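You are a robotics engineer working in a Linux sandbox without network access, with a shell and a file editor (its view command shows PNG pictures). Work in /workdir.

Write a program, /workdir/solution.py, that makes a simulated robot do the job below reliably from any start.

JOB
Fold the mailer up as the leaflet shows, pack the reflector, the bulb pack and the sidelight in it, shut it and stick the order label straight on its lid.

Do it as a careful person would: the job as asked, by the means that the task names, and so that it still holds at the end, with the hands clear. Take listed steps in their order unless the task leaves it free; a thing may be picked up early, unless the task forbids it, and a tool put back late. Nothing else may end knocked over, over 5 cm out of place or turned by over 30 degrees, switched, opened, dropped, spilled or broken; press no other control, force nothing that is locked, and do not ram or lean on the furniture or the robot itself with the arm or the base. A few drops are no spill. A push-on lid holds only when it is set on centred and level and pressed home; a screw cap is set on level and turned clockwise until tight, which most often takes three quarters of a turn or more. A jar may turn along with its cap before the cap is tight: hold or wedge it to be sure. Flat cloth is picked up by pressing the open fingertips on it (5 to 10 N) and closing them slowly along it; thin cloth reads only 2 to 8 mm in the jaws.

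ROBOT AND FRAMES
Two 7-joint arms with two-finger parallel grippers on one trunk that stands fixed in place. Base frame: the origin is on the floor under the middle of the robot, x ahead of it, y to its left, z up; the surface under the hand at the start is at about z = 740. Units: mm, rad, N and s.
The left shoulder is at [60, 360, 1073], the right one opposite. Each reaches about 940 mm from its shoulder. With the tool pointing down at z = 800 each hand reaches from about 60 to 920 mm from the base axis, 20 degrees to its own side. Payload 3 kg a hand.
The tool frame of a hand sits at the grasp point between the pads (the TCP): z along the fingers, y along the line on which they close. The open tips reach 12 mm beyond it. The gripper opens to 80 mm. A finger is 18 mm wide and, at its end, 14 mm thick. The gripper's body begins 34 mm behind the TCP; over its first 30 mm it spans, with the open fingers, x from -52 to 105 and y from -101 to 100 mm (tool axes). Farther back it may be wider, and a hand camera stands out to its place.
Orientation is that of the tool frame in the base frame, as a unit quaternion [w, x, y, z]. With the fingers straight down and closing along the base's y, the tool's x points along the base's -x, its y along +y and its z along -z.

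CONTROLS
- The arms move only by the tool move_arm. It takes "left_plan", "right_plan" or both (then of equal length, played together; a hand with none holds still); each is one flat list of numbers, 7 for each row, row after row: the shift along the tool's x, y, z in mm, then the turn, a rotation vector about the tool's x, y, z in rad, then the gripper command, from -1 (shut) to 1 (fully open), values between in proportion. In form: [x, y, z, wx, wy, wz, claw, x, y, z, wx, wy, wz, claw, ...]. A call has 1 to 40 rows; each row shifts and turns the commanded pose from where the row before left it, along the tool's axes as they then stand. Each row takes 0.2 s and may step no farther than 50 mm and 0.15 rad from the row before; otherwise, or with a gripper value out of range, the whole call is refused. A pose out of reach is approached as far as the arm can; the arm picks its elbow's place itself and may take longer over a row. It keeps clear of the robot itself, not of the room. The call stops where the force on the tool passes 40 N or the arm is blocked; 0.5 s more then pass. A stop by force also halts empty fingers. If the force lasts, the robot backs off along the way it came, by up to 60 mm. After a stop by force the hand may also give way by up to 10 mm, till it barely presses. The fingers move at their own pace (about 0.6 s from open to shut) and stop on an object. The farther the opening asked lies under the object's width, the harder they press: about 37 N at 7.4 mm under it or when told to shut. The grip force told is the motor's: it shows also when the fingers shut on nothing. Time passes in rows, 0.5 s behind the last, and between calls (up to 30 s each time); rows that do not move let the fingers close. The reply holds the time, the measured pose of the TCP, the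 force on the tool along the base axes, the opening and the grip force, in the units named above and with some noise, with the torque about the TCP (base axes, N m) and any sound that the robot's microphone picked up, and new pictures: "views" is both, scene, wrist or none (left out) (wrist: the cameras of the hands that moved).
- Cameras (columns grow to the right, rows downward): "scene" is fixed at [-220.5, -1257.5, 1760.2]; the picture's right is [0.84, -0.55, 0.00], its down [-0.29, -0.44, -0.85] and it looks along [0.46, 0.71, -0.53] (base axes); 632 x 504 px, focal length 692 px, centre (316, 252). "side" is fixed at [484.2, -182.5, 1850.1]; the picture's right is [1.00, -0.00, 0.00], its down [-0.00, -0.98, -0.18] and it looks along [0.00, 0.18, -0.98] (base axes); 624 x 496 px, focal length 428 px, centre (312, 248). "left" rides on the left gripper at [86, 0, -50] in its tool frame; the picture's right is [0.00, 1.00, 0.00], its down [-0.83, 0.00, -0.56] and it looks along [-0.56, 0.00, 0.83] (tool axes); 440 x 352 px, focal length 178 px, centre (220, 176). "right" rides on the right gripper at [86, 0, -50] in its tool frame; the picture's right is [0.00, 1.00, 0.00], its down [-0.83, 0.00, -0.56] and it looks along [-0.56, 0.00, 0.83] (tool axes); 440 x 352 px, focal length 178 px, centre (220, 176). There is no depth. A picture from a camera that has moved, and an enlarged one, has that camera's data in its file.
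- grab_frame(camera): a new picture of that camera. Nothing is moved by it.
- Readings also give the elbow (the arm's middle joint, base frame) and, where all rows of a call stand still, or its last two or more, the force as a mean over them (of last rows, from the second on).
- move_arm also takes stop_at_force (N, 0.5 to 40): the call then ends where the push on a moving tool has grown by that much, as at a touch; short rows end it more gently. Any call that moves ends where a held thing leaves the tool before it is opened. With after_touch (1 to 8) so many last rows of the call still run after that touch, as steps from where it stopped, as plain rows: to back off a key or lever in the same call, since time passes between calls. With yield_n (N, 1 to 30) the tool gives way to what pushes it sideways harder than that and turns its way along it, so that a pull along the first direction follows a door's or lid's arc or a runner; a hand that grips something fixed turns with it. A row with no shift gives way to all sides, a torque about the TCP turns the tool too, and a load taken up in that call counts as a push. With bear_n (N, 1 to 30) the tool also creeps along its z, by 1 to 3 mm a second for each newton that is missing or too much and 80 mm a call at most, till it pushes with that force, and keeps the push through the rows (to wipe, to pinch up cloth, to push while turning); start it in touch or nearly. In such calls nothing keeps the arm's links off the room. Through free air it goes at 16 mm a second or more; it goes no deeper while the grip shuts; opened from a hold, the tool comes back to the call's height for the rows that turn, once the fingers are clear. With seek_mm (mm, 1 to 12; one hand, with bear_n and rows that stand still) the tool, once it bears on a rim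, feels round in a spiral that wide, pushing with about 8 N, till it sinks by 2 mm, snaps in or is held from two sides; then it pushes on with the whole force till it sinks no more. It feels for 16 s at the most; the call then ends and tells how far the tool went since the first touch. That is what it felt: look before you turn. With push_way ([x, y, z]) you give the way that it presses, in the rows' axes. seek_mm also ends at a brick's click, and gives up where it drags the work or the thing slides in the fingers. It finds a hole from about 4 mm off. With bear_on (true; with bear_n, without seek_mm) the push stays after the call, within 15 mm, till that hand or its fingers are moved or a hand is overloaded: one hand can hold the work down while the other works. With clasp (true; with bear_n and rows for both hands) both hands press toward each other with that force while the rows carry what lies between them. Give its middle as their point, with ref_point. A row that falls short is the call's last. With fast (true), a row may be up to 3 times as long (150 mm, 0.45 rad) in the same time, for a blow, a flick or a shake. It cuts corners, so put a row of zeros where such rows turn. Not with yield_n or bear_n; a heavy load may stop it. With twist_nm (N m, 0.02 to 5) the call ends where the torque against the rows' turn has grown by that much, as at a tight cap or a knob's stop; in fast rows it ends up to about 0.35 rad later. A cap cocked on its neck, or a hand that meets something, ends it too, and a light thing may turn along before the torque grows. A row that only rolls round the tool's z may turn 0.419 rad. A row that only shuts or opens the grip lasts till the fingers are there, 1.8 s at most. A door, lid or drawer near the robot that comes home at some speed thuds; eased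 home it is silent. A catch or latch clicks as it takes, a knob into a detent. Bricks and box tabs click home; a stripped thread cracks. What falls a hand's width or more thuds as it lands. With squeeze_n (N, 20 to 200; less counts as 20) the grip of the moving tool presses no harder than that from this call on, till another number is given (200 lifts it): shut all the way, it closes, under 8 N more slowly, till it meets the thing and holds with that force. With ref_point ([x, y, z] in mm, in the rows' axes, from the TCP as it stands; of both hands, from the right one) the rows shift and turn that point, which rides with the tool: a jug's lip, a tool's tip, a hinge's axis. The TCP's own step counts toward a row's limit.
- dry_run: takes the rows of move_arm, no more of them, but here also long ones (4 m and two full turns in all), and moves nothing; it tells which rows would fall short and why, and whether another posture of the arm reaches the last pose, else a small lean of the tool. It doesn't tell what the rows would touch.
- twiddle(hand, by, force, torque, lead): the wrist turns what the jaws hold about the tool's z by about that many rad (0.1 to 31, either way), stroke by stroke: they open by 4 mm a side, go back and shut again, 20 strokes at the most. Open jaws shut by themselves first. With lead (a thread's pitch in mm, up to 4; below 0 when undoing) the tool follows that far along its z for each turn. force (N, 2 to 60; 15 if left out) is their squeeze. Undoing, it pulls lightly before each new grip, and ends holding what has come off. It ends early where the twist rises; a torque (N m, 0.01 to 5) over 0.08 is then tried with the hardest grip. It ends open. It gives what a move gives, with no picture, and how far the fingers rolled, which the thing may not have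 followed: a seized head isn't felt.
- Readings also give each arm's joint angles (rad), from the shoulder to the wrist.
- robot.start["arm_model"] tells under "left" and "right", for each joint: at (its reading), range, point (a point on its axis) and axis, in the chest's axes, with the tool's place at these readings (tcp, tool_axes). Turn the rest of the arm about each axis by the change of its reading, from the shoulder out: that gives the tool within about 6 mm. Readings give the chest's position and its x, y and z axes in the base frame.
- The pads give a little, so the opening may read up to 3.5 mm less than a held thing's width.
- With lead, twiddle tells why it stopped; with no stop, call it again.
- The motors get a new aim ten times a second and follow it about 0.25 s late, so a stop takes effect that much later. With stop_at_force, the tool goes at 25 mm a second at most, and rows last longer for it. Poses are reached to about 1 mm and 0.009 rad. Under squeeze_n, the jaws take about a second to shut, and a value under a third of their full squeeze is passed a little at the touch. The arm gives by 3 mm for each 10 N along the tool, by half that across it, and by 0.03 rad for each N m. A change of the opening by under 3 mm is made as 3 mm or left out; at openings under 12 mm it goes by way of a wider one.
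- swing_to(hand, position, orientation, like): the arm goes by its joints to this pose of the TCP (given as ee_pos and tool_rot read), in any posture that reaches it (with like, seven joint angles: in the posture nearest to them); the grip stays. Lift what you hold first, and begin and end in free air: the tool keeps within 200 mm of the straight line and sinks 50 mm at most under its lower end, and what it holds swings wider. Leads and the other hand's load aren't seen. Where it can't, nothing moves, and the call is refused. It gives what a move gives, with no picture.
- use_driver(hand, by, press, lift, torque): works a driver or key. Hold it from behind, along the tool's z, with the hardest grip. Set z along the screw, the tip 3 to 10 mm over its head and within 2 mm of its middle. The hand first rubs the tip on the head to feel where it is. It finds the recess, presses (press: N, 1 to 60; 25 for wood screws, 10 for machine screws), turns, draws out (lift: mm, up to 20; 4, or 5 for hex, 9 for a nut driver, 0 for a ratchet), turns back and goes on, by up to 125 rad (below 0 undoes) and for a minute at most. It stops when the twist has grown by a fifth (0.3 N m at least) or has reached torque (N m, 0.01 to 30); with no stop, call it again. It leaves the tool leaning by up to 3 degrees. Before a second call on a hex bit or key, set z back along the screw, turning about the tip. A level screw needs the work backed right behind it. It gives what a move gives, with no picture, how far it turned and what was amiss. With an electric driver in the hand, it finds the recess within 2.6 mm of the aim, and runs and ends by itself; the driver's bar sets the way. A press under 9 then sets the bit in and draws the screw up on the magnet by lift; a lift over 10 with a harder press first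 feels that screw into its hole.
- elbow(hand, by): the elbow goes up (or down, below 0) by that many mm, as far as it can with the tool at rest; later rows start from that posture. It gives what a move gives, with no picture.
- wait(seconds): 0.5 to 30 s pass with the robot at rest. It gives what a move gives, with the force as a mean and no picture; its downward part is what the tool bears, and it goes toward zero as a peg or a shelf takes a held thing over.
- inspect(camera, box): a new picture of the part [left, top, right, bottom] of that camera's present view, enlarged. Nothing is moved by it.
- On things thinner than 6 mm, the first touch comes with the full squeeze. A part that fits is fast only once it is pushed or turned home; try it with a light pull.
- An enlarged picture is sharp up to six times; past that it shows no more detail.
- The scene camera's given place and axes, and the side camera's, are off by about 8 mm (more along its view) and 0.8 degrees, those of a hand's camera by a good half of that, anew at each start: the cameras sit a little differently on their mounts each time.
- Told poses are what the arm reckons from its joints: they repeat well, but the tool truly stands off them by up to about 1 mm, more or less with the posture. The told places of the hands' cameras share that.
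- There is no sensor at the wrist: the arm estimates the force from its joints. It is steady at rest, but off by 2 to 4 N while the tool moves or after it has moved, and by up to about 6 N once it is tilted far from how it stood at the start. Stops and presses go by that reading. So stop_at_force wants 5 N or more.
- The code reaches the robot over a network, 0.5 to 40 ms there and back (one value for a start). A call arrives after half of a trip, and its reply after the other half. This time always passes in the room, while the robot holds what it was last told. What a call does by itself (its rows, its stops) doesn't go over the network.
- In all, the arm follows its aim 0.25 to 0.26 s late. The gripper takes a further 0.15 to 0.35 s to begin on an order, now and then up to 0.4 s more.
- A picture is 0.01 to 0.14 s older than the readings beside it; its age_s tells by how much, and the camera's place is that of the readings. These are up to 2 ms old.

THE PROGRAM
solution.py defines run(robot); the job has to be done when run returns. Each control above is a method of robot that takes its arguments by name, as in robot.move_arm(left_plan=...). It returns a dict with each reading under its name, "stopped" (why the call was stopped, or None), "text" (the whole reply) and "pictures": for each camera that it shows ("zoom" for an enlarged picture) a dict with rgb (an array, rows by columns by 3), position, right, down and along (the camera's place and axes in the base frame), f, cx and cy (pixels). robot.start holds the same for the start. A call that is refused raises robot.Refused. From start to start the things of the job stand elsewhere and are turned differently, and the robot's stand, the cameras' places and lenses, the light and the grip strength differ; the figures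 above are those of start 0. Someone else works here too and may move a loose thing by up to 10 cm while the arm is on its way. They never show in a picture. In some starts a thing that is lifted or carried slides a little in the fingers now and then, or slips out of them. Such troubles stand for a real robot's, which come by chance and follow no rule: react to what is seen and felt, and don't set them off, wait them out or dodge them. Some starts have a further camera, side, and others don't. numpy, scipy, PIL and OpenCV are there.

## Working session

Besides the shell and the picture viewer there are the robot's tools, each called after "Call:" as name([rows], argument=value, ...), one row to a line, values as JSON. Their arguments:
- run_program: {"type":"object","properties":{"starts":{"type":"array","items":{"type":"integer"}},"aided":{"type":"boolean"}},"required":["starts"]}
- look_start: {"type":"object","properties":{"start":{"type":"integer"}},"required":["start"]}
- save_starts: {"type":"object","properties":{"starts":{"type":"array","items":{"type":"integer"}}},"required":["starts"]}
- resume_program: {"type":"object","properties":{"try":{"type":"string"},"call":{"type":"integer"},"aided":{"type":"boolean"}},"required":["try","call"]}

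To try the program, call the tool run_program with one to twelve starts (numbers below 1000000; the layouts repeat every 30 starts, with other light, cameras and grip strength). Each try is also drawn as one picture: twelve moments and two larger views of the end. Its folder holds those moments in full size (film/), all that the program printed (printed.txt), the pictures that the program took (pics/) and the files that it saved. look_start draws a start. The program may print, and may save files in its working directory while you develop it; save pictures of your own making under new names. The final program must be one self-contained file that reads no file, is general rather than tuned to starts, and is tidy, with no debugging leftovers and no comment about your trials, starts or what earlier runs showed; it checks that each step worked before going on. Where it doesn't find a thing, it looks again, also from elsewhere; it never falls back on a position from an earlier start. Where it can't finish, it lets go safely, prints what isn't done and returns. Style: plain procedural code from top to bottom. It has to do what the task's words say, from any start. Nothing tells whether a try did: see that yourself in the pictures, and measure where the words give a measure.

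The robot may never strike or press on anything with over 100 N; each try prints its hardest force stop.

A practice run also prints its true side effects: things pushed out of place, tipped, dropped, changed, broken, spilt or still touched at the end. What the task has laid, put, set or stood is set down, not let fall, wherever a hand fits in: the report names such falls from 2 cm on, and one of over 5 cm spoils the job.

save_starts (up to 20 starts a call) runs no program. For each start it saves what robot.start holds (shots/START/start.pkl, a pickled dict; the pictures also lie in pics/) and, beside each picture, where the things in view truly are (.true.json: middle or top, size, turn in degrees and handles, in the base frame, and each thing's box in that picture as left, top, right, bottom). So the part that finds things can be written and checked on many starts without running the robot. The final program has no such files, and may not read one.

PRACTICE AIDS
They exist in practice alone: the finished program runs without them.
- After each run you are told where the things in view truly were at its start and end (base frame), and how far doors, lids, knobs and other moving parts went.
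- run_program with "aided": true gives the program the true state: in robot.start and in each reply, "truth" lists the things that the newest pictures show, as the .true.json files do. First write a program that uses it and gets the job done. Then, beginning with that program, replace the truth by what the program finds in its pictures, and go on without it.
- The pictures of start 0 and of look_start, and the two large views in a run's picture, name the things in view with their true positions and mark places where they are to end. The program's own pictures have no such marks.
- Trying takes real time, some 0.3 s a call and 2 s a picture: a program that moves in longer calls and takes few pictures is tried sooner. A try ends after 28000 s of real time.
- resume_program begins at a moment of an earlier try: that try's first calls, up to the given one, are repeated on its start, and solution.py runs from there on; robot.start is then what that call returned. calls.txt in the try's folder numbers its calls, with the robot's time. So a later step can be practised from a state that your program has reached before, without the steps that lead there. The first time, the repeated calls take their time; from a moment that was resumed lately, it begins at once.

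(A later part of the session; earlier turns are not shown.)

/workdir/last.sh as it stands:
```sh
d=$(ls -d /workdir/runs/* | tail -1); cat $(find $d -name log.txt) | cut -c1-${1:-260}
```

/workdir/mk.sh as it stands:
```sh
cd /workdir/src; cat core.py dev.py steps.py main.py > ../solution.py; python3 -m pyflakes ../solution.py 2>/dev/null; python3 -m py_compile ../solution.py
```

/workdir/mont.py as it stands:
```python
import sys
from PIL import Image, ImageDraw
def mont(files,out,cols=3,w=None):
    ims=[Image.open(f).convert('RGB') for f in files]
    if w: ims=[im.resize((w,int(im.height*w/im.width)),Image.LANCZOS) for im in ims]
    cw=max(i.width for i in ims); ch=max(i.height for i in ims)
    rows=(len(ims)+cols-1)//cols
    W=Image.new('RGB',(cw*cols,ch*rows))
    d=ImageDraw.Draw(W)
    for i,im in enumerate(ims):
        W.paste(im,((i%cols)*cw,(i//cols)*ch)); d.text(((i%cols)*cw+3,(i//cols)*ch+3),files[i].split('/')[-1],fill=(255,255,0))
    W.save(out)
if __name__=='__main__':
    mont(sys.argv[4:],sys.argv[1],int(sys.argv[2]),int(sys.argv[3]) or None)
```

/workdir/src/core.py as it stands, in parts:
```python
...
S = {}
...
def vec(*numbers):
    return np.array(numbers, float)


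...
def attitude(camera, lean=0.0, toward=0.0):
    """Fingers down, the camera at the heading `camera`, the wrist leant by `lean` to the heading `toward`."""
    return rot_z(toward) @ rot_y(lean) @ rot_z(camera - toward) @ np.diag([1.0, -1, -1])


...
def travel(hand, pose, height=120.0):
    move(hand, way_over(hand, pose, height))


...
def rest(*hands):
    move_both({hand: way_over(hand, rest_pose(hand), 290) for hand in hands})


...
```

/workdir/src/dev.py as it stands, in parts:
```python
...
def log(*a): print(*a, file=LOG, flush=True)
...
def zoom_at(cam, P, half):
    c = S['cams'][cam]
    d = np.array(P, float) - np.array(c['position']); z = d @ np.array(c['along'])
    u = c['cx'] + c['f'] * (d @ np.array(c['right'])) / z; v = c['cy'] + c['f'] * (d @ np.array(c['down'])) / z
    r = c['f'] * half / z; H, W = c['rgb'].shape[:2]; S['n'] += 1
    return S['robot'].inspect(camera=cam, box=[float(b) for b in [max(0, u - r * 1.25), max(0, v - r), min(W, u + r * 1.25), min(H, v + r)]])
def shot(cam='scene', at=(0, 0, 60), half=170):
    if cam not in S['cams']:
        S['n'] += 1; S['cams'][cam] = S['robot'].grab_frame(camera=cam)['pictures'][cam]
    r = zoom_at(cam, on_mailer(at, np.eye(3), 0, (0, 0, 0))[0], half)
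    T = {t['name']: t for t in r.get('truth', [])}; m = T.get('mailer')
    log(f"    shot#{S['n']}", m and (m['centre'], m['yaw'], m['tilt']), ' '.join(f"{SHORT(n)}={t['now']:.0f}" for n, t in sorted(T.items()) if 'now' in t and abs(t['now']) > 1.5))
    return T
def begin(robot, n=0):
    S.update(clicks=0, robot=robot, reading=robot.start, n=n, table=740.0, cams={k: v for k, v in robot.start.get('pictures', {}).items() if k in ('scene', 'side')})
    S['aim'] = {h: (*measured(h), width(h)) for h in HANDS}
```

View /workdir/runs/036_start14/pics/283_zoom.png

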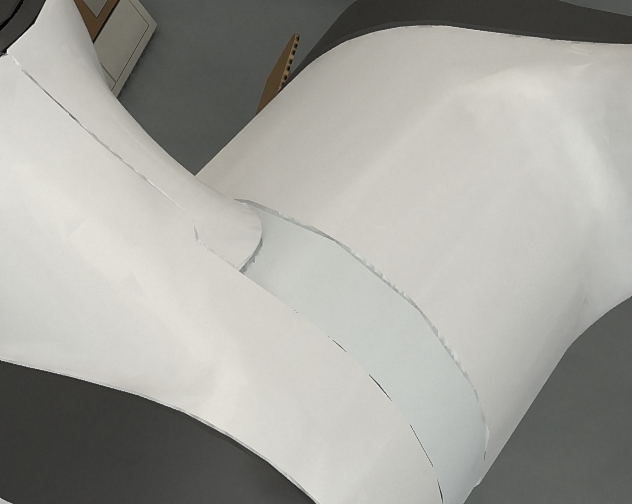

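View /workdir/runs/002_start0/pics/005_zoom.png

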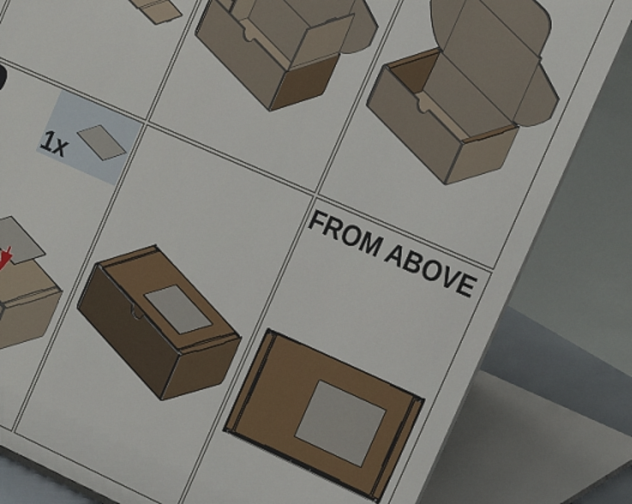

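```bash
cd /workdir; cat > src/main.py <<'EOF'


def run(robot):
    begin(robot, 230); S['mailer'] = (474, -1, -91)
    travel('left', (vec(640, 330, 740 + 75), attitude(180), 80), 100)
    S['n'] += 1; r = robot.grab_frame(camera='left'); S['cams']['left'] = r['pictures']['left']
    for t in r['truth']: log(t)
    zoom_at('left', (620, 299, 748), 60); zoom_at('left', (730, 300, 748), 50)
    travel('left', (vec(560, 400, 740 + 75), attitude(180), 80), 100)
    S['n'] += 1; r = robot.grab_frame(camera='left'); S['cams']['left'] = r['pictures']['left']
    zoom_at('left', (519, 399, 748), 60)
    rest('left')
    shot('side')
EOF
sh mk.sh
```

```text
(no output)
```

Call:
resume_program(try="036_start14", call=230, aided=true)

```text
start 14: the program ran to its end; ended at 415 s after 10 calls; force stops 0; side effects: none; picture: runs/037_start14/film.png
truly, at the start (base frame, mm): mailer middle [422.0, -136.0, 741.0], turned 14.0 degrees; reflector middle [491.0, 263.0, 748.0], turned -117.0 degrees; mailer inside top [421.0, -132.0, 743.0], turned 14.0 degrees; bulb pack middle [568.0, 80.0, 748.0], turned 176.0 degrees; sidelight middle [398.0, 197.0, 748.0], turned -158.0 degrees; order label middle [354.0, -568.0, 816.0], turned -75.0 degrees; mailer front wall middle [441.0, -216.0, 741.0], turned to 0.0 degrees (shut 90.0, open 0.0); mailer left front ear middle [337.0, -241.0, 741.0], turned to -0.0 degrees (shut 90.0, open 0.0); mailer right front ear middle [545.0, -190.0, 741.0], turned to -0.0 degrees (shut 90.0, open 0.0); mailer left outer wall middle [305.0, -165.0, 741.0], turned to -0.0 degrees (shut 90.0, open 0.0); label feeder middle [406.0, -554.0, 777.0], turned -75.0 degrees; mailer left wall top middle [271.0, -173.0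, 741.0], turned to -0.0 degrees (shut 90.0, open 0.0); mailer right outer wall middle [538.0, -108.0, 741.0], turned to -0.0 degrees (shut 90.0, open 0.0); mailer left inner wall middle [238.0, -181.0, 741.0], turned to -0.0 degrees (shut 90.0, open 0.0); mailer right wall top middle [572.0, -99.0, 741.0], turned to -0.0 degrees (shut 90.0, open 0.0); mailer back wall middle [402.0, -55.0, 741.0], turned to -0.0 degrees (shut 90.0, open 0.0)
truly, at the end (base frame, mm): mailer middle [474.0, -1.0, 741.0], turned -91.0 degrees; reflector middle [519.0, 399.0, 748.0], turned -1.0 degrees; mailer inside top [478.0, -2.0, 743.0], turned -91.0 degrees; bulb pack middle [620.0, 299.0, 748.0], turned 180.0 degrees; sidelight middle [730.0, 300.0, 748.0], turned 178.0 degrees; order label middle [354.0, -568.0, 816.0], turned -75.0 degrees; label feeder middle [406.0, -554.0, 777.0], turned -75.0 degrees; mailer right lid wing middle [520.0, -103.0, 854.0], turned to 0.0 degrees (shut 90.0, open 0.0); mailer left lid wing middle [524.0, 98.0, 854.0], turned to 0.0 degrees (shut 90.0, open 0.0); mailer right wall top middle [472.0, -87.0, 805.0], turned to 87.1 degrees (shut 90.0, open 0.0); mailer left wall top middle [476.0, 84.0, 804.0], turned to 90.5 degrees (shut 90.0, open 0.0); mailer right outer wall middle [472.0, -90.0, 773.0], turned to 89.6 degrees (shut 90.0, open 0.0); mailer left outer wall middle [476.0, 87.0, 773.0], turned to 89.6 degrees (shut 90.0, open 0.0); mailer right inner wall middle [472.0, -83.0, 774.0], turned to 92.2 degrees (shut 90.0, open 0.0); mailer left inner wall middle [476.0, 80.0, 774.0], turned to 88.8 degrees (shut 90.0, open 0.0); mailer tuck flap middle [506.0, -2.0, 929.0], turned to 23.9 degrees (shut 90.0, open 0.0)
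truly, parts that move: mailer front wall turns from 90 (shut) to 0 (open) degrees: 0 at the start, 0 to 89.4 on the way, 89.4 at the end; mailer left front ear turns from 90 (shut) to 0 (open) degrees: -0 at the start, -0 to 90.6 on the way, 89.4 at the end; mailer right front ear turns from 90 (shut) to 0 (open) degrees: -0 at the start, -0 to 94.1 on the way, 89.4 at the end; mailer left outer wall turns from 90 (shut) to 0 (open) degrees: -0 at the start, -0 to 90.4 on the way, 89.6 at the end; mailer left wall top turns from 90 (shut) to 0 (open) degrees: -0 at the start, -0 to 98.2 on the way, 90.5 at the end; mailer right outer wall turns from 90 (shut) to 0 (open) degrees: -0 at the start, -0 to 90.5 on the way, 89.6 at the end; mailer left inner wall turns from 90 (shut) to 0 (open) degrees: -0 at the start, -0 to 108 on the way, 88.8 at the end; mailer right wall top turns from 90 (shut) to 0 (open) degrees: -0 at the start, -0 to 97.9 on the way, 87.1 at the end
```

```bash
cd /workdir; sh last.sh 260 | grep -v "mailer \(l\|r\|t\|f\|b\)";  d=runs/$(ls runs | tail -1)/pics; python3 mont.py tmp/a.png 2 440 $(ls $d/*zoom.png | tail -4)
```

```text
#231 t409 l p -333 160 63 e -1.2 -0.2 0.0 F -1 -0 1 w80 
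{'name': 'mailer', 'centre': [474.0, -1.0, 741.0], 'size': [176.0, 103.0, 3.0], 'yaw': -91.0, 'tilt': 0, 'foot_top_z': [740.0, 743.0]}
{'name': 'reflector', 'centre': [519.0, 399.0, 748.0], 'size': [90.0, 36.0, 16.0], 'yaw': -1.0, 'tilt': 0, 'foot_top_z': [740.0, 756.0]}
{'name': 'mailer inside', 'top': [478.0, -2.0, 743.0], 'size': [132.0, 76.0], 'yaw': -91.0}
{'name': 'bulb pack', 'centre': [620.0, 299.0, 748.0], 'size': [70.0, 44.0, 16.0], 'yaw': 180.0, 'tilt': 0, 'foot_top_z': [740.0, 756.0]}
{'name': 'sidelight', 'centre': [730.0, 300.0, 748.0], 'size': [70.0, 36.0, 16.0], 'yaw': 178.0, 'tilt': 0, 'foot_top_z': [740.0, 756.0]}
{'name': 'label feeder', 'centre': [406.0, -554.0, 777.0], 'size': [120.0, 118.0, 75.0], 'yaw': -75.0, 'tilt': 0, 'foot_top_z': [740.0, 815.0]}
#235 t412 l p -401 79 64 e -1.8 -0.4 -0.5 F -1 -1 -1 w80 
#238 t415 l p -400 -11 278 e -0.9 0.3 -0.3 F 0 1 -0 w80 
    shot#240 ([474.0, -1.0, 741.0], -91.0, 0) lfe=89 low=90 lwt=90 rbe=89 rfe=89 riw=92 row=90 rwt=87
```

View /workdir/tmp/a.png

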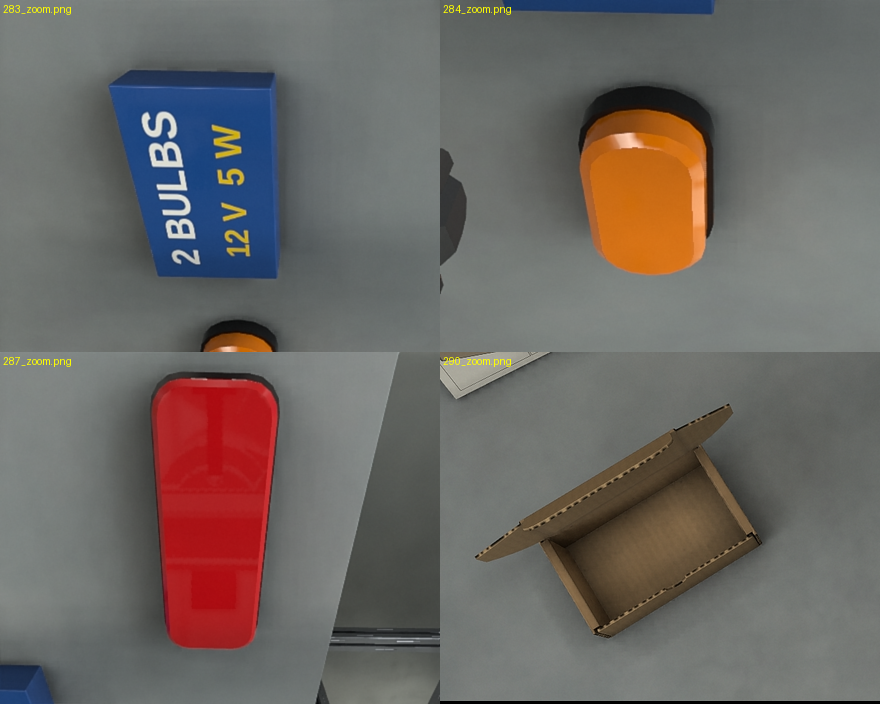

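```bash
cd /workdir && ls && cat mk.sh last.sh && cat src/core.py && cat src/dev.py
```

```text
__pycache__
geo.py
last.sh
lib0.py
lib1.py
mk.sh
mock.py
mont.py
pics
rect.py
runs
shots
solution.py
src
start0
tmp
cd /workdir/src; cat core.py dev.py steps.py main.py > ../solution.py; python3 -m pyflakes ../solution.py 2>/dev/null; python3 -m py_compile ../solution.py
d=$(ls -d /workdir/runs/* | tail -1); cat $(find $d -name log.txt) | cut -c1-${1:-260}
import re

import cv2
import numpy as np
from scipy.spatial.transform import Rotation

HANDS = ('left', 'right')
SIDE = {'left': 1, 'right': -1}
S = {}


class Trouble(Exception):
    """A step did not work."""


def vec(*numbers):
    return np.array(numbers, float)


def sin(a):
    return np.sin(np.radians(a))


def cos(a):
    return np.cos(np.radians(a))


def wrap(a, middle=0.0, period=360.0):
    return (a - middle + period / 2) % period - period / 2 + middle


def heading(v):
    return np.degrees(np.arctan2(v[1], v[0]))


def rot_x(a):
    return np.array([[1, 0, 0], [0, cos(a), -sin(a)], [0, sin(a), cos(a)]])


def rot_y(a):
    return np.array([[cos(a), 0, sin(a)], [0, 1, 0], [-sin(a), 0, cos(a)]])


def rot_z(a):
    return np.array([[cos(a), -sin(a), 0], [sin(a), cos(a), 0], [0, 0, 1]])


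def attitude(camera, lean=0.0, toward=0.0):
    """Fingers down, the camera at the heading `camera`, the wrist leant by `lean` to the heading `toward`."""
    return rot_z(toward) @ rot_y(lean) @ rot_z(camera - toward) @ np.diag([1.0, -1, -1])


def split_attitude(hand, R):
    """The camera's heading, within the range of this hand's wrist, and the lean as a level vector."""
    lean, toward = np.degrees(np.arccos(np.clip(-R[2, 2], -1, 1))), heading(-R[:, 2])
    upright = rot_z(toward) @ rot_y(-lean) @ rot_z(-toward) @ R
    middle = SIDE[hand] * (120 + 60 * min(1, max(0, SIDE[hand] * lean * sin(toward) / 20)))
    return vec(wrap(heading(upright[:, 0]), middle), lean * cos(toward), lean * sin(toward))


def measured(hand):
    w, x, y, z = S['reading'][hand + '_tool_rot']
    return vec(*S['reading'][hand + '_ee_pos']), Rotation.from_quat([x, y, z, w]).as_matrix()


def force(hand):
    return vec(*S['reading'][hand + '_contact_force'])


def width(hand):
    return S['reading'][hand + '_width']


def order(control, **arguments):
    S['reading'] = getattr(S['robot'], control)(**arguments)
    S['clicks'] += 'click' in S['reading']['text']
    S['n'] += 1  # DEV
    return S['reading']


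def fill_in(hand, way, step, turn):
    """The poses (position, axes, opening) of `way`, with so many between them that each is one row."""
    p0, R0, _ = S['aim'][hand]
    poses = []
    for p1, R1, opening in way:
        spin = Rotation.from_matrix(R0.T @ R1).as_rotvec()
        n = int(max(1, np.ceil(np.linalg.norm(p1 - p0) / step - 1e-6), np.ceil(np.linalg.norm(spin) / turn)))
        poses += [(p0 + (p1 - p0) * t, R0 @ Rotation.from_rotvec(spin * t).as_matrix(), opening)
                  for t in np.arange(1, n + 1) / n]
        p0, R0 = p1, R1
    return poses


def plan_for(hand, poses):
    plan = []
    for (p0, R0, _), (p1, R1, opening) in zip([S['aim'][hand]] + poses, poses):
        plan += [*(R0.T @ (p1 - p0)), *Rotation.from_matrix(R0.T @ R1).as_rotvec(), np.clip(opening / 40 - 1, -1, 1)]
    return [float(x) for x in plan]


def move_both(ways, step=45.0, turn=0.14, slack=15.0, **options):
    """Moves the hands along their ways together; a stop or a pose that is not reached is a Trouble."""
    while ways:
        ways = {hand: fill_in(hand, way, step, turn) for hand, way in ways.items()}
        count = max(len(way) for way in ways.values())
        ways = {hand: way + way[-1:] * (count - len(way)) for hand, way in ways.items()}
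        done = min(count, 40)
        stop = order('move_arm', **options, **{hand + '_plan': plan_for(hand, way[:done]) for hand, way in ways.items()})['stopped']
        row = re.search(r'row (\d+)', stop or '')
        done = min(done, int(row.group(1))) if row else done
        short = False
        for hand, way in ways.items():
            S['aim'][hand] = way[done - 1]
            note(hand)  # DEV
            short = short or np.linalg.norm(measured(hand)[0] - way[done - 1][0]) > slack
        if stop or short:
            for hand, way in ways.items():
                S['aim'][hand] = (*measured(hand), way[done - 1][2])
            if 'left the tool' not in (stop or ''):
                raise Trouble('the arm was stopped: ' + (stop or 'a pose is out of reach'))
        ways = {hand: way[min(done, count - 1):] for hand, way in ways.items() if done < count or stop}


def move(hand, way, **options):
    move_both({hand: way}, **options)


def grip(hand, opening, **options):
    move(hand, [(*S['aim'][hand][:2], opening)], **options)


def shifted(pose, by, opening=None):
    return pose[0] + vec(*by), pose[1], pose[2] if opening is None else opening


def backed(pose, distance):
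    return shifted(pose, -distance * pose[1][:, 2])


def way_over(hand, pose, height):
    """A way up to `height` over the table, across with the wrist turning within its range, and down to `pose`."""
    p0, R0, opening = S['aim'][hand]
    a, b = (vec(p[0], p[1], max(p[2], S['table'] + height)) for p in (p0, pose[0]))
    start, end = split_attitude(hand, R0), split_attitude(hand, pose[1])
    n = int(max(np.linalg.norm(b - a) / 42, np.linalg.norm(end - start) / 7.2)) + 1
    way = [(a, R0, opening)]
    for t in np.arange(1, n + 1) / n:
        camera, *lean = start + (end - start) * t
        way.append((a + (b - a) * t, attitude(camera, np.hypot(*lean), heading(lean)), pose[2]))
    return way + [pose]


def travel(hand, pose, height=120.0):
    move(hand, way_over(hand, pose, height))


def rest_pose(hand):
    return vec(470, 400 * SIDE[hand], S['table'] + 290), attitude(180), 80


def rest(*hands):
    move_both({hand: way_over(hand, rest_pose(hand), 290) for hand in hands})


def on_mailer(point, R, opening, finger=(0, 0, 12), side=1):
    """The pose that puts the tool's point `finger` at `point` of the mailer's frame; side -1 mirrors it."""
    x, y, yaw = S['mailer']
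    p = vec(*point) - R @ vec(*finger)
    if side < 0:
        p, R = p * vec(-1, 1, 1), np.diag([-1.0, 1, 1]) @ R @ np.diag([1.0, -1, 1])
    return vec(x, y, S['table']) + rot_z(yaw) @ p, rot_z(yaw) @ R, opening


def along(table, step):
    """The rows of `table`, filled in so that its first column goes in steps of `step` at the most."""
    table = np.array(table, float)
    keys = np.linspace(table[0, 0], table[-1, 0], int(np.ceil((table[-1, 0] - table[0, 0]) / step)) + 1)
    return np.stack([np.interp(keys, table[:, 0], column) for column in table.T], 1)


LOG = open('log.txt', 'w')
def log(*a): print(*a, file=LOG, flush=True)
def note(h):
    r = S['reading']; p, R = measured(h)
    ex = [l for l in r['text'].split('\n') if not (l.startswith(('left_', 'right_', 'chest', 't:', 'truth', 'stopped in', 'stops so')) or 'allow a turn' in l)]
    x, y, yaw = S.get('mailer', (0, 0, 0)); Q = rot_z(-yaw)
    q = Q @ (p + 12 * R[:, 2] - vec(x, y, S['table'])); F = Q @ force(h); e = Q @ (S['aim'][h][0] - p)
    f = lambda v: ' '.join('%.0f' % x for x in v); g = lambda v: ' '.join('%.1f' % x for x in v)
    if S.get('quiet') and not r['stopped'] and not ex and np.linalg.norm(F) < 5: return
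    log(f"#{S['n']} t{r['t']:.0f} {h[0]} p {f(q)} e {g(e)} F {f(F)} w{width(h):.0f}", (r['stopped'] or '')[:75], *[e[:200] for e in ex])
def truth(cams=('side',)):
    T = {}
    for c in cams:
        S['n'] += 1
        T.update({t['name']: t for t in S['robot'].grab_frame(camera=c).get('truth', [])})
    return T
SHORT = lambda n: ''.join(w[0] for w in n.split()[1:])
def angles(cams=('side',), tag=''):
    T = truth(S.get('watch', cams)); m = T.get('mailer')
    log('   ', tag, m and (m['centre'], m['yaw'], m['tilt']), ' '.join(f"{SHORT(n)}={t['now']:.0f}" for n, t in sorted(T.items()) if 'now' in t and abs(t['now']) > 1.5))
    return T
def exact(T):
    m = T['mailer']; yaw = m['yaw']; c = vec(*m['centre'][:2])
    S['mailer'] = (c[0], c[1], yaw)
def zoom_at(cam, P, half):
    c = S['cams'][cam]
    d = np.array(P, float) - np.array(c['position']); z = d @ np.array(c['along'])
    u = c['cx'] + c['f'] * (d @ np.array(c['right'])) / z; v = c['cy'] + c['f'] * (d @ np.array(c['down'])) / z
    r = c['f'] * half / z; H, W = c['rgb'].shape[:2]; S['n'] += 1
    return S['robot'].inspect(camera=cam, box=[float(b) for b in [max(0, u - r * 1.25), max(0, v - r), min(W, u + r * 1.25), min(H, v + r)]])
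def shot(cam='scene', at=(0, 0, 60), half=170):
    if cam not in S['cams']:
        S['n'] += 1; S['cams'][cam] = S['robot'].grab_frame(camera=cam)['pictures'][cam]
    r = zoom_at(cam, on_mailer(at, np.eye(3), 0, (0, 0, 0))[0], half)
    T = {t['name']: t for t in r.get('truth', [])}; m = T.get('mailer')
    log(f"    shot#{S['n']}", m and (m['centre'], m['yaw'], m['tilt']), ' '.join(f"{SHORT(n)}={t['now']:.0f}" for n, t in sorted(T.items()) if 'now' in t and abs(t['now']) > 1.5))
    return T
def begin(robot, n=0):
    S.update(clicks=0, robot=robot, reading=robot.start, n=n, table=740.0, cams={k: v for k, v in robot.start.get('pictures', {}).items() if k in ('scene', 'side')})
    S['aim'] = {h: (*measured(h), width(h)) for h in HANDS}
```

```bash
cd /workdir && cat src/steps.py && cat src/main.py
```

```text
def press_down(hand, point, R, opening, height=120.0, side=1):
    """Presses the fingertips on the card at `point`, which holds the mailer on the table."""
    lowest = vec(6 * -np.sign(round(R[2, 0], 2)), 0, 9)
    touch = on_mailer((*point, 6), R, opening, lowest, side)
    travel(hand, shifted(touch, (0, 0, 8)), height)
    move(hand, [shifted(touch, (0, 0, -4))], step=2)


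def withdraw(hand, height=130.0):
    """Lifts the hand off the work and takes it out to its own side."""
    p, R, opening = S['aim'][hand]
    z = max(p[2] + 10, S['table'] + height)
    aside = vec(np.clip(p[0], 480, 650), S['mailer'][1] + 310 * SIDE[hand], z)
    move(hand, [(p + vec(0, 0, 10), R, opening), (vec(p[0], p[1], z), R, opening), (aside, R, opening)])


def inner_corner(R, inward, opening=80):
    """The outer tip corner of the finger that stands toward `inward`, in tool axes."""
    return vec(0, np.sign(R[:, 1] @ vec(*inward)) * (opening / 2 + 13.5), 12)


def fold_front_wall():
    press_down('left', (25, 26), attitude(270, 42, 90), 50)

    def at(y, z, lean=0.0):
        R = attitude(180, lean, 270)
        return on_mailer((-50, y, z), R, 80, inner_corner(R, (0, 1, 0)))

    travel('right', at(-121, 8))
    move('right', [at(-119, 0.3), at(-111.5, 0.3)], step=2.5)
    arc = along([(3, 60.5, 0), (60, 60, 0), (100, 59.5, 12), (125, 61, 14), (147, 62.5, 14)], 4)
    move('right', [at(-51.5 - r * cos(a) + 1.2 * sin(a), 1.5 + r * sin(a) - 1.2 * cos(a), lean) for a, r, lean in arc])
    angles()  # DEV
    order('wait', seconds=8)
    move('right', [at(-10, 60, 14), at(-60, 80, 8), at(-90, 90)], step=15)
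    withdraw('left')


def lift_flap_edge():
    press_down('right', (35, 172), attitude(90, 42, 270), 50)
    R = attitude(180)

    def at(y, z):
        return on_mailer((-38, y, z), R, 80, inner_corner(R, (0, -1, 0)))

    travel('left', at(277, 8))
    move('left', [at(275, 0.6), at(267, 0.6)], step=2.5)
    move('left', [at(214.2 + 53 * cos(a) + 1.2 * sin(a), 1.5 + 53 * sin(a) - 1.2 * cos(a)) for a in range(4, 53, 4)])
    angles()  # DEV
    order('wait', seconds=3)
    move('left', [at(265, 44), at(285, 40)], step=6)
    withdraw('right')


def raise_back_wall():
    if 'skip' not in S: press_down('right', (-188, 0), attitude(180), 66)

    def under(x, y, z, lean):
        return on_mailer((x, y, z), attitude(90, lean, 90), 12, (-9, 0, 12))

    if 'skip' not in S:  # DEV
      travel('left', under(-30, 286, 12, 22))
      move('left', [under(-30, 277, 9, 24), under(-30, 260, 9, 24)], step=6)
    lift = along([(0, 260, 9, 24), (2, 257, 18, 33), (5, 251, 36, 43), (8, 243, 56, 52), (11, 232, 70, 58)], 1)
    slide = along([(0, 232, 70, 58), (9, 202, 74, 61), (18, 180, 87, 68), (27, 158, 94, 72), (36, 136, 90, 70),
                   (45, 112, 80, 64), (54, 90, 68, 58), (60, 74, 61, 53)], 1)
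    arc = along([(72, 60, 50), (85, 56, 44), (100, 55, 33), (120, 55, 22), (143, 55, 12)], 4)
    way = [under(-30, *row[1:]) for row in lift]
    way += [under(-55 + 22 * abs((k + 1) % 6 - 3), y, z, lean) for k, y, z, lean in slide]
    way += [under(0, 51.5 + r * cos(a), r * sin(a), lean) for a, r, lean in arc]
    for a, b in ((0, 12), (12, 22), (22, 31), (31, 40), (40, 49), (49, 58), (58, 73), (73, 199)):
        move('left', way[a:b]); angles()
    order('wait', seconds=8)
    move('left', way[-1:72:-2])
    angles()  # DEV
    withdraw('right')


def other(hand):
    return HANDS[1 - HANDS.index(hand)]


def leant(camera, x, y):
    return attitude(camera, np.hypot(x, y), heading((x, y)))


def wall_grip(hand, opening, z=45.0, y=0.0, tilt=0.0):
    """The hold on the front wall, which leans out a little; `tilt` lifts the far end of the mailer."""
    edge = vec(88.2, 0, 0)
    point = edge + rot_y(tilt) @ (vec(55, y - 53.5, z) - edge)
    return on_mailer(point, rot_y(tilt) @ rot_x(2.6) @ attitude(0, 25, 0), opening, side=-SIDE[hand])


def take_front_wall(hand):
    travel(hand, backed(wall_grip(hand, 40, y=-3), 40), 150)
    move(hand, [wall_grip(hand, 40, y=-3), wall_grip(hand, 0, y=-1), wall_grip(hand, 0, y=-1), wall_grip(hand, 0)], step=15)


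def carry(hand, goal):
    """Slides the mailer, held by its front wall, to the place (x, y, yaw)."""
    start = vec(*S['mailer'])
    n = int(max(np.linalg.norm(goal[:2] - start[:2]) / 15, abs(goal[2] - start[2]) / 5)) + 1
    way = []
    for t in np.arange(n + 1) / n:
        S['mailer'] = tuple(start + (goal - start) * t)
        way.append(wall_grip(hand, 0, 46.5))
    move(hand, way + [wall_grip(hand, 0, 43)])


def fold_front_ear(hand):
    side = -SIDE[hand]

    def at(a, z=26.0):
        off = 1.5 + 9 * abs(cos(a)) + 6.75 * abs(sin(a))
        point = (85 + 30 * cos(a) + off * sin(a), -51.5 + 30 * sin(a) - off * cos(a), z)
        R = attitude(270)
        return on_mailer(point, R, 80, vec(0, 46.75 * np.sign(R[:, 1] @ vec(-1, 0, 0)), 12), side)

    travel(hand, at(-35, 80), 130)
    move(hand, [at(-35)] + [at(a) for a in range(-25, 156, 10)], step=20)
    angles()  # DEV
    order('wait', seconds=8)
    move(hand, [at(140), at(125), at(110), at(95), at(95, 90)], step=20)
    angles()  # DEV


def fold_back_ear(hand, behind):
    side = -SIDE[hand]
    table = [(-10, 1, 36, -8, 124, 72 + behind, 36), (15, -8, 38, -3, 127, 56 + behind / 2, 38), (40, -16, 41, 2, 119, 39, 41),
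             (65, -50, 40, -13, 108, 30, 41), (90, -83, 40, -29, 92, 29, 41), (125, -100, 46, -31, 72, 26, 42), (158, -98, 37, -32, 57, 36, 38)]
    way = [on_mailer(row[4:], leant(*row[1:4]), 63, (0, -38.25, 12), side) for row in along(table, 5)]
    travel(hand, shifted(way[0], (0, SIDE[hand] * 70, 10), 80), 200)
    move(hand, [shifted(way[0], (0, 0, 0), 80)], step=20)
    move(hand, way, step=20)
    angles()  # DEV
    order('wait', seconds=8)
    move(hand, way[-1:18:-2])
    angles()  # DEV
    withdraw(hand, 200)


def fold_side_wall(hand):
    holder = other(hand)

    def at(x, z, camera, lean, opening):
        """The inner finger's tip at (x, z)."""
        return on_mailer((x, -8, z), rot_x(8 * (camera - 180) / 90) @ attitude(camera, lean, 0), opening, (0, opening / 2, 12), -SIDE[hand])

    def astride(z, lean, opening):
        """The outer finger's tip on the outer wall at the height z."""
        return on_mailer((90.3, -8, z), rot_x(8) @ attitude(270, lean, 0), opening, (0, -opening / 2, 12), -SIDE[hand])

    if not S.pop('skip', 0):  # DEV
      travel(hand, at(245, 20, 180, 48, 0), 240)
      move(holder, [wall_grip(holder, 0, tilt=7)], turn=0.03)
    angles()  # DEV
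    move(hand, [at(235, 11, 180, 48, 0), at(202, 11, 180, 48, 0)], step=12)
    move_both({hand: [at(202 - k, 11 + 5.5 * k, 180, 49, 0) for k in range(1, 6)],
               holder: [wall_grip(holder, 0, 45 - 0.4 * k, tilt=7 - 1.4 * k) for k in range(1, 6)]})
    angles()  # DEV
    curl = along([(0, 197, 38, 180, 50, 0), (4, 178, 64, 180, 50, 0), (8, 157, 84, 200, 50, 0), (14, 135, 93, 240, 50, 0),
                  (19, 110, 96, 270, 50, 0), (23, 90, 99, 270, 50, 49), (27, 59, 93, 270, 50, 49)], 1)
    move(hand, [at(*row[1:]) for row in curl])
    angles()  # DEV
    let_go_front_wall(holder)
    angles()  # DEV
    push_lid_upright(holder)
    roll = along([(0, 55, 50, 49), (6, 42, 35, 45), (11, 37, 20, 38), (15, 32, 8, 30.5), (18, 29, 0, 23)], 1)
    way = [astride(*row[1:]) for row in roll]
    move(hand, way[:14])
    order('wait', seconds=5)
    move(hand, way[14:])
    for z in (21, 19.5, 18):
        clicks = S['clicks']
        move(hand, [astride(z, 0, 22)], step=2)
        angles()  # DEV
        move(hand, [astride(z, 0, opening) for opening in (19, 16, 13, 10)])
        angles()  # DEV
        grip(hand, 0)
        angles()  # DEV
        grip(hand, 16)
        angles()  # DEV
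        if S['clicks'] > clicks:
            break
    move(hand, [backed(S['aim'][hand], 70)[:2] + (22,)], step=15)
    move(holder, [shifted(S['aim'][holder], (20, 0, 70))])
    angles()  # DEV


def let_go_front_wall(hand):
    move(hand, [wall_grip(hand, 30, 44)] * 4 + [backed(wall_grip(hand, 30), 45)], step=15)


def push_lid_upright(hand):
    """Pushes the back wall upright by the flap, so that its ears pass under the tops of the side walls."""
    def at(y, z):
        return on_mailer((15, y, z), attitude(0, 25, 0), 0, side=-SIDE[hand])

    travel(hand, at(185, 240), 250)
    move(hand, [at(185, 172), at(150, 178), at(100, 186), at(60, 188), at(44, 188)], step=12)
    angles()  # DEV


def run(robot):
    begin(robot, 230); S['mailer'] = (474, -1, -91)
    travel('left', (vec(640, 330, 740 + 75), attitude(180), 80), 100)
    S['n'] += 1; r = robot.grab_frame(camera='left'); S['cams']['left'] = r['pictures']['left']
    for t in r['truth']: log(t)
    zoom_at('left', (620, 299, 748), 60); zoom_at('left', (730, 300, 748), 50)
    travel('left', (vec(560, 400, 740 + 75), attitude(180), 80), 100)
    S['n'] += 1; r = robot.grab_frame(camera='left'); S['cams']['left'] = r['pictures']['left']
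    zoom_at('left', (519, 399, 748), 60)
    rest('left')
    shot('side')
```

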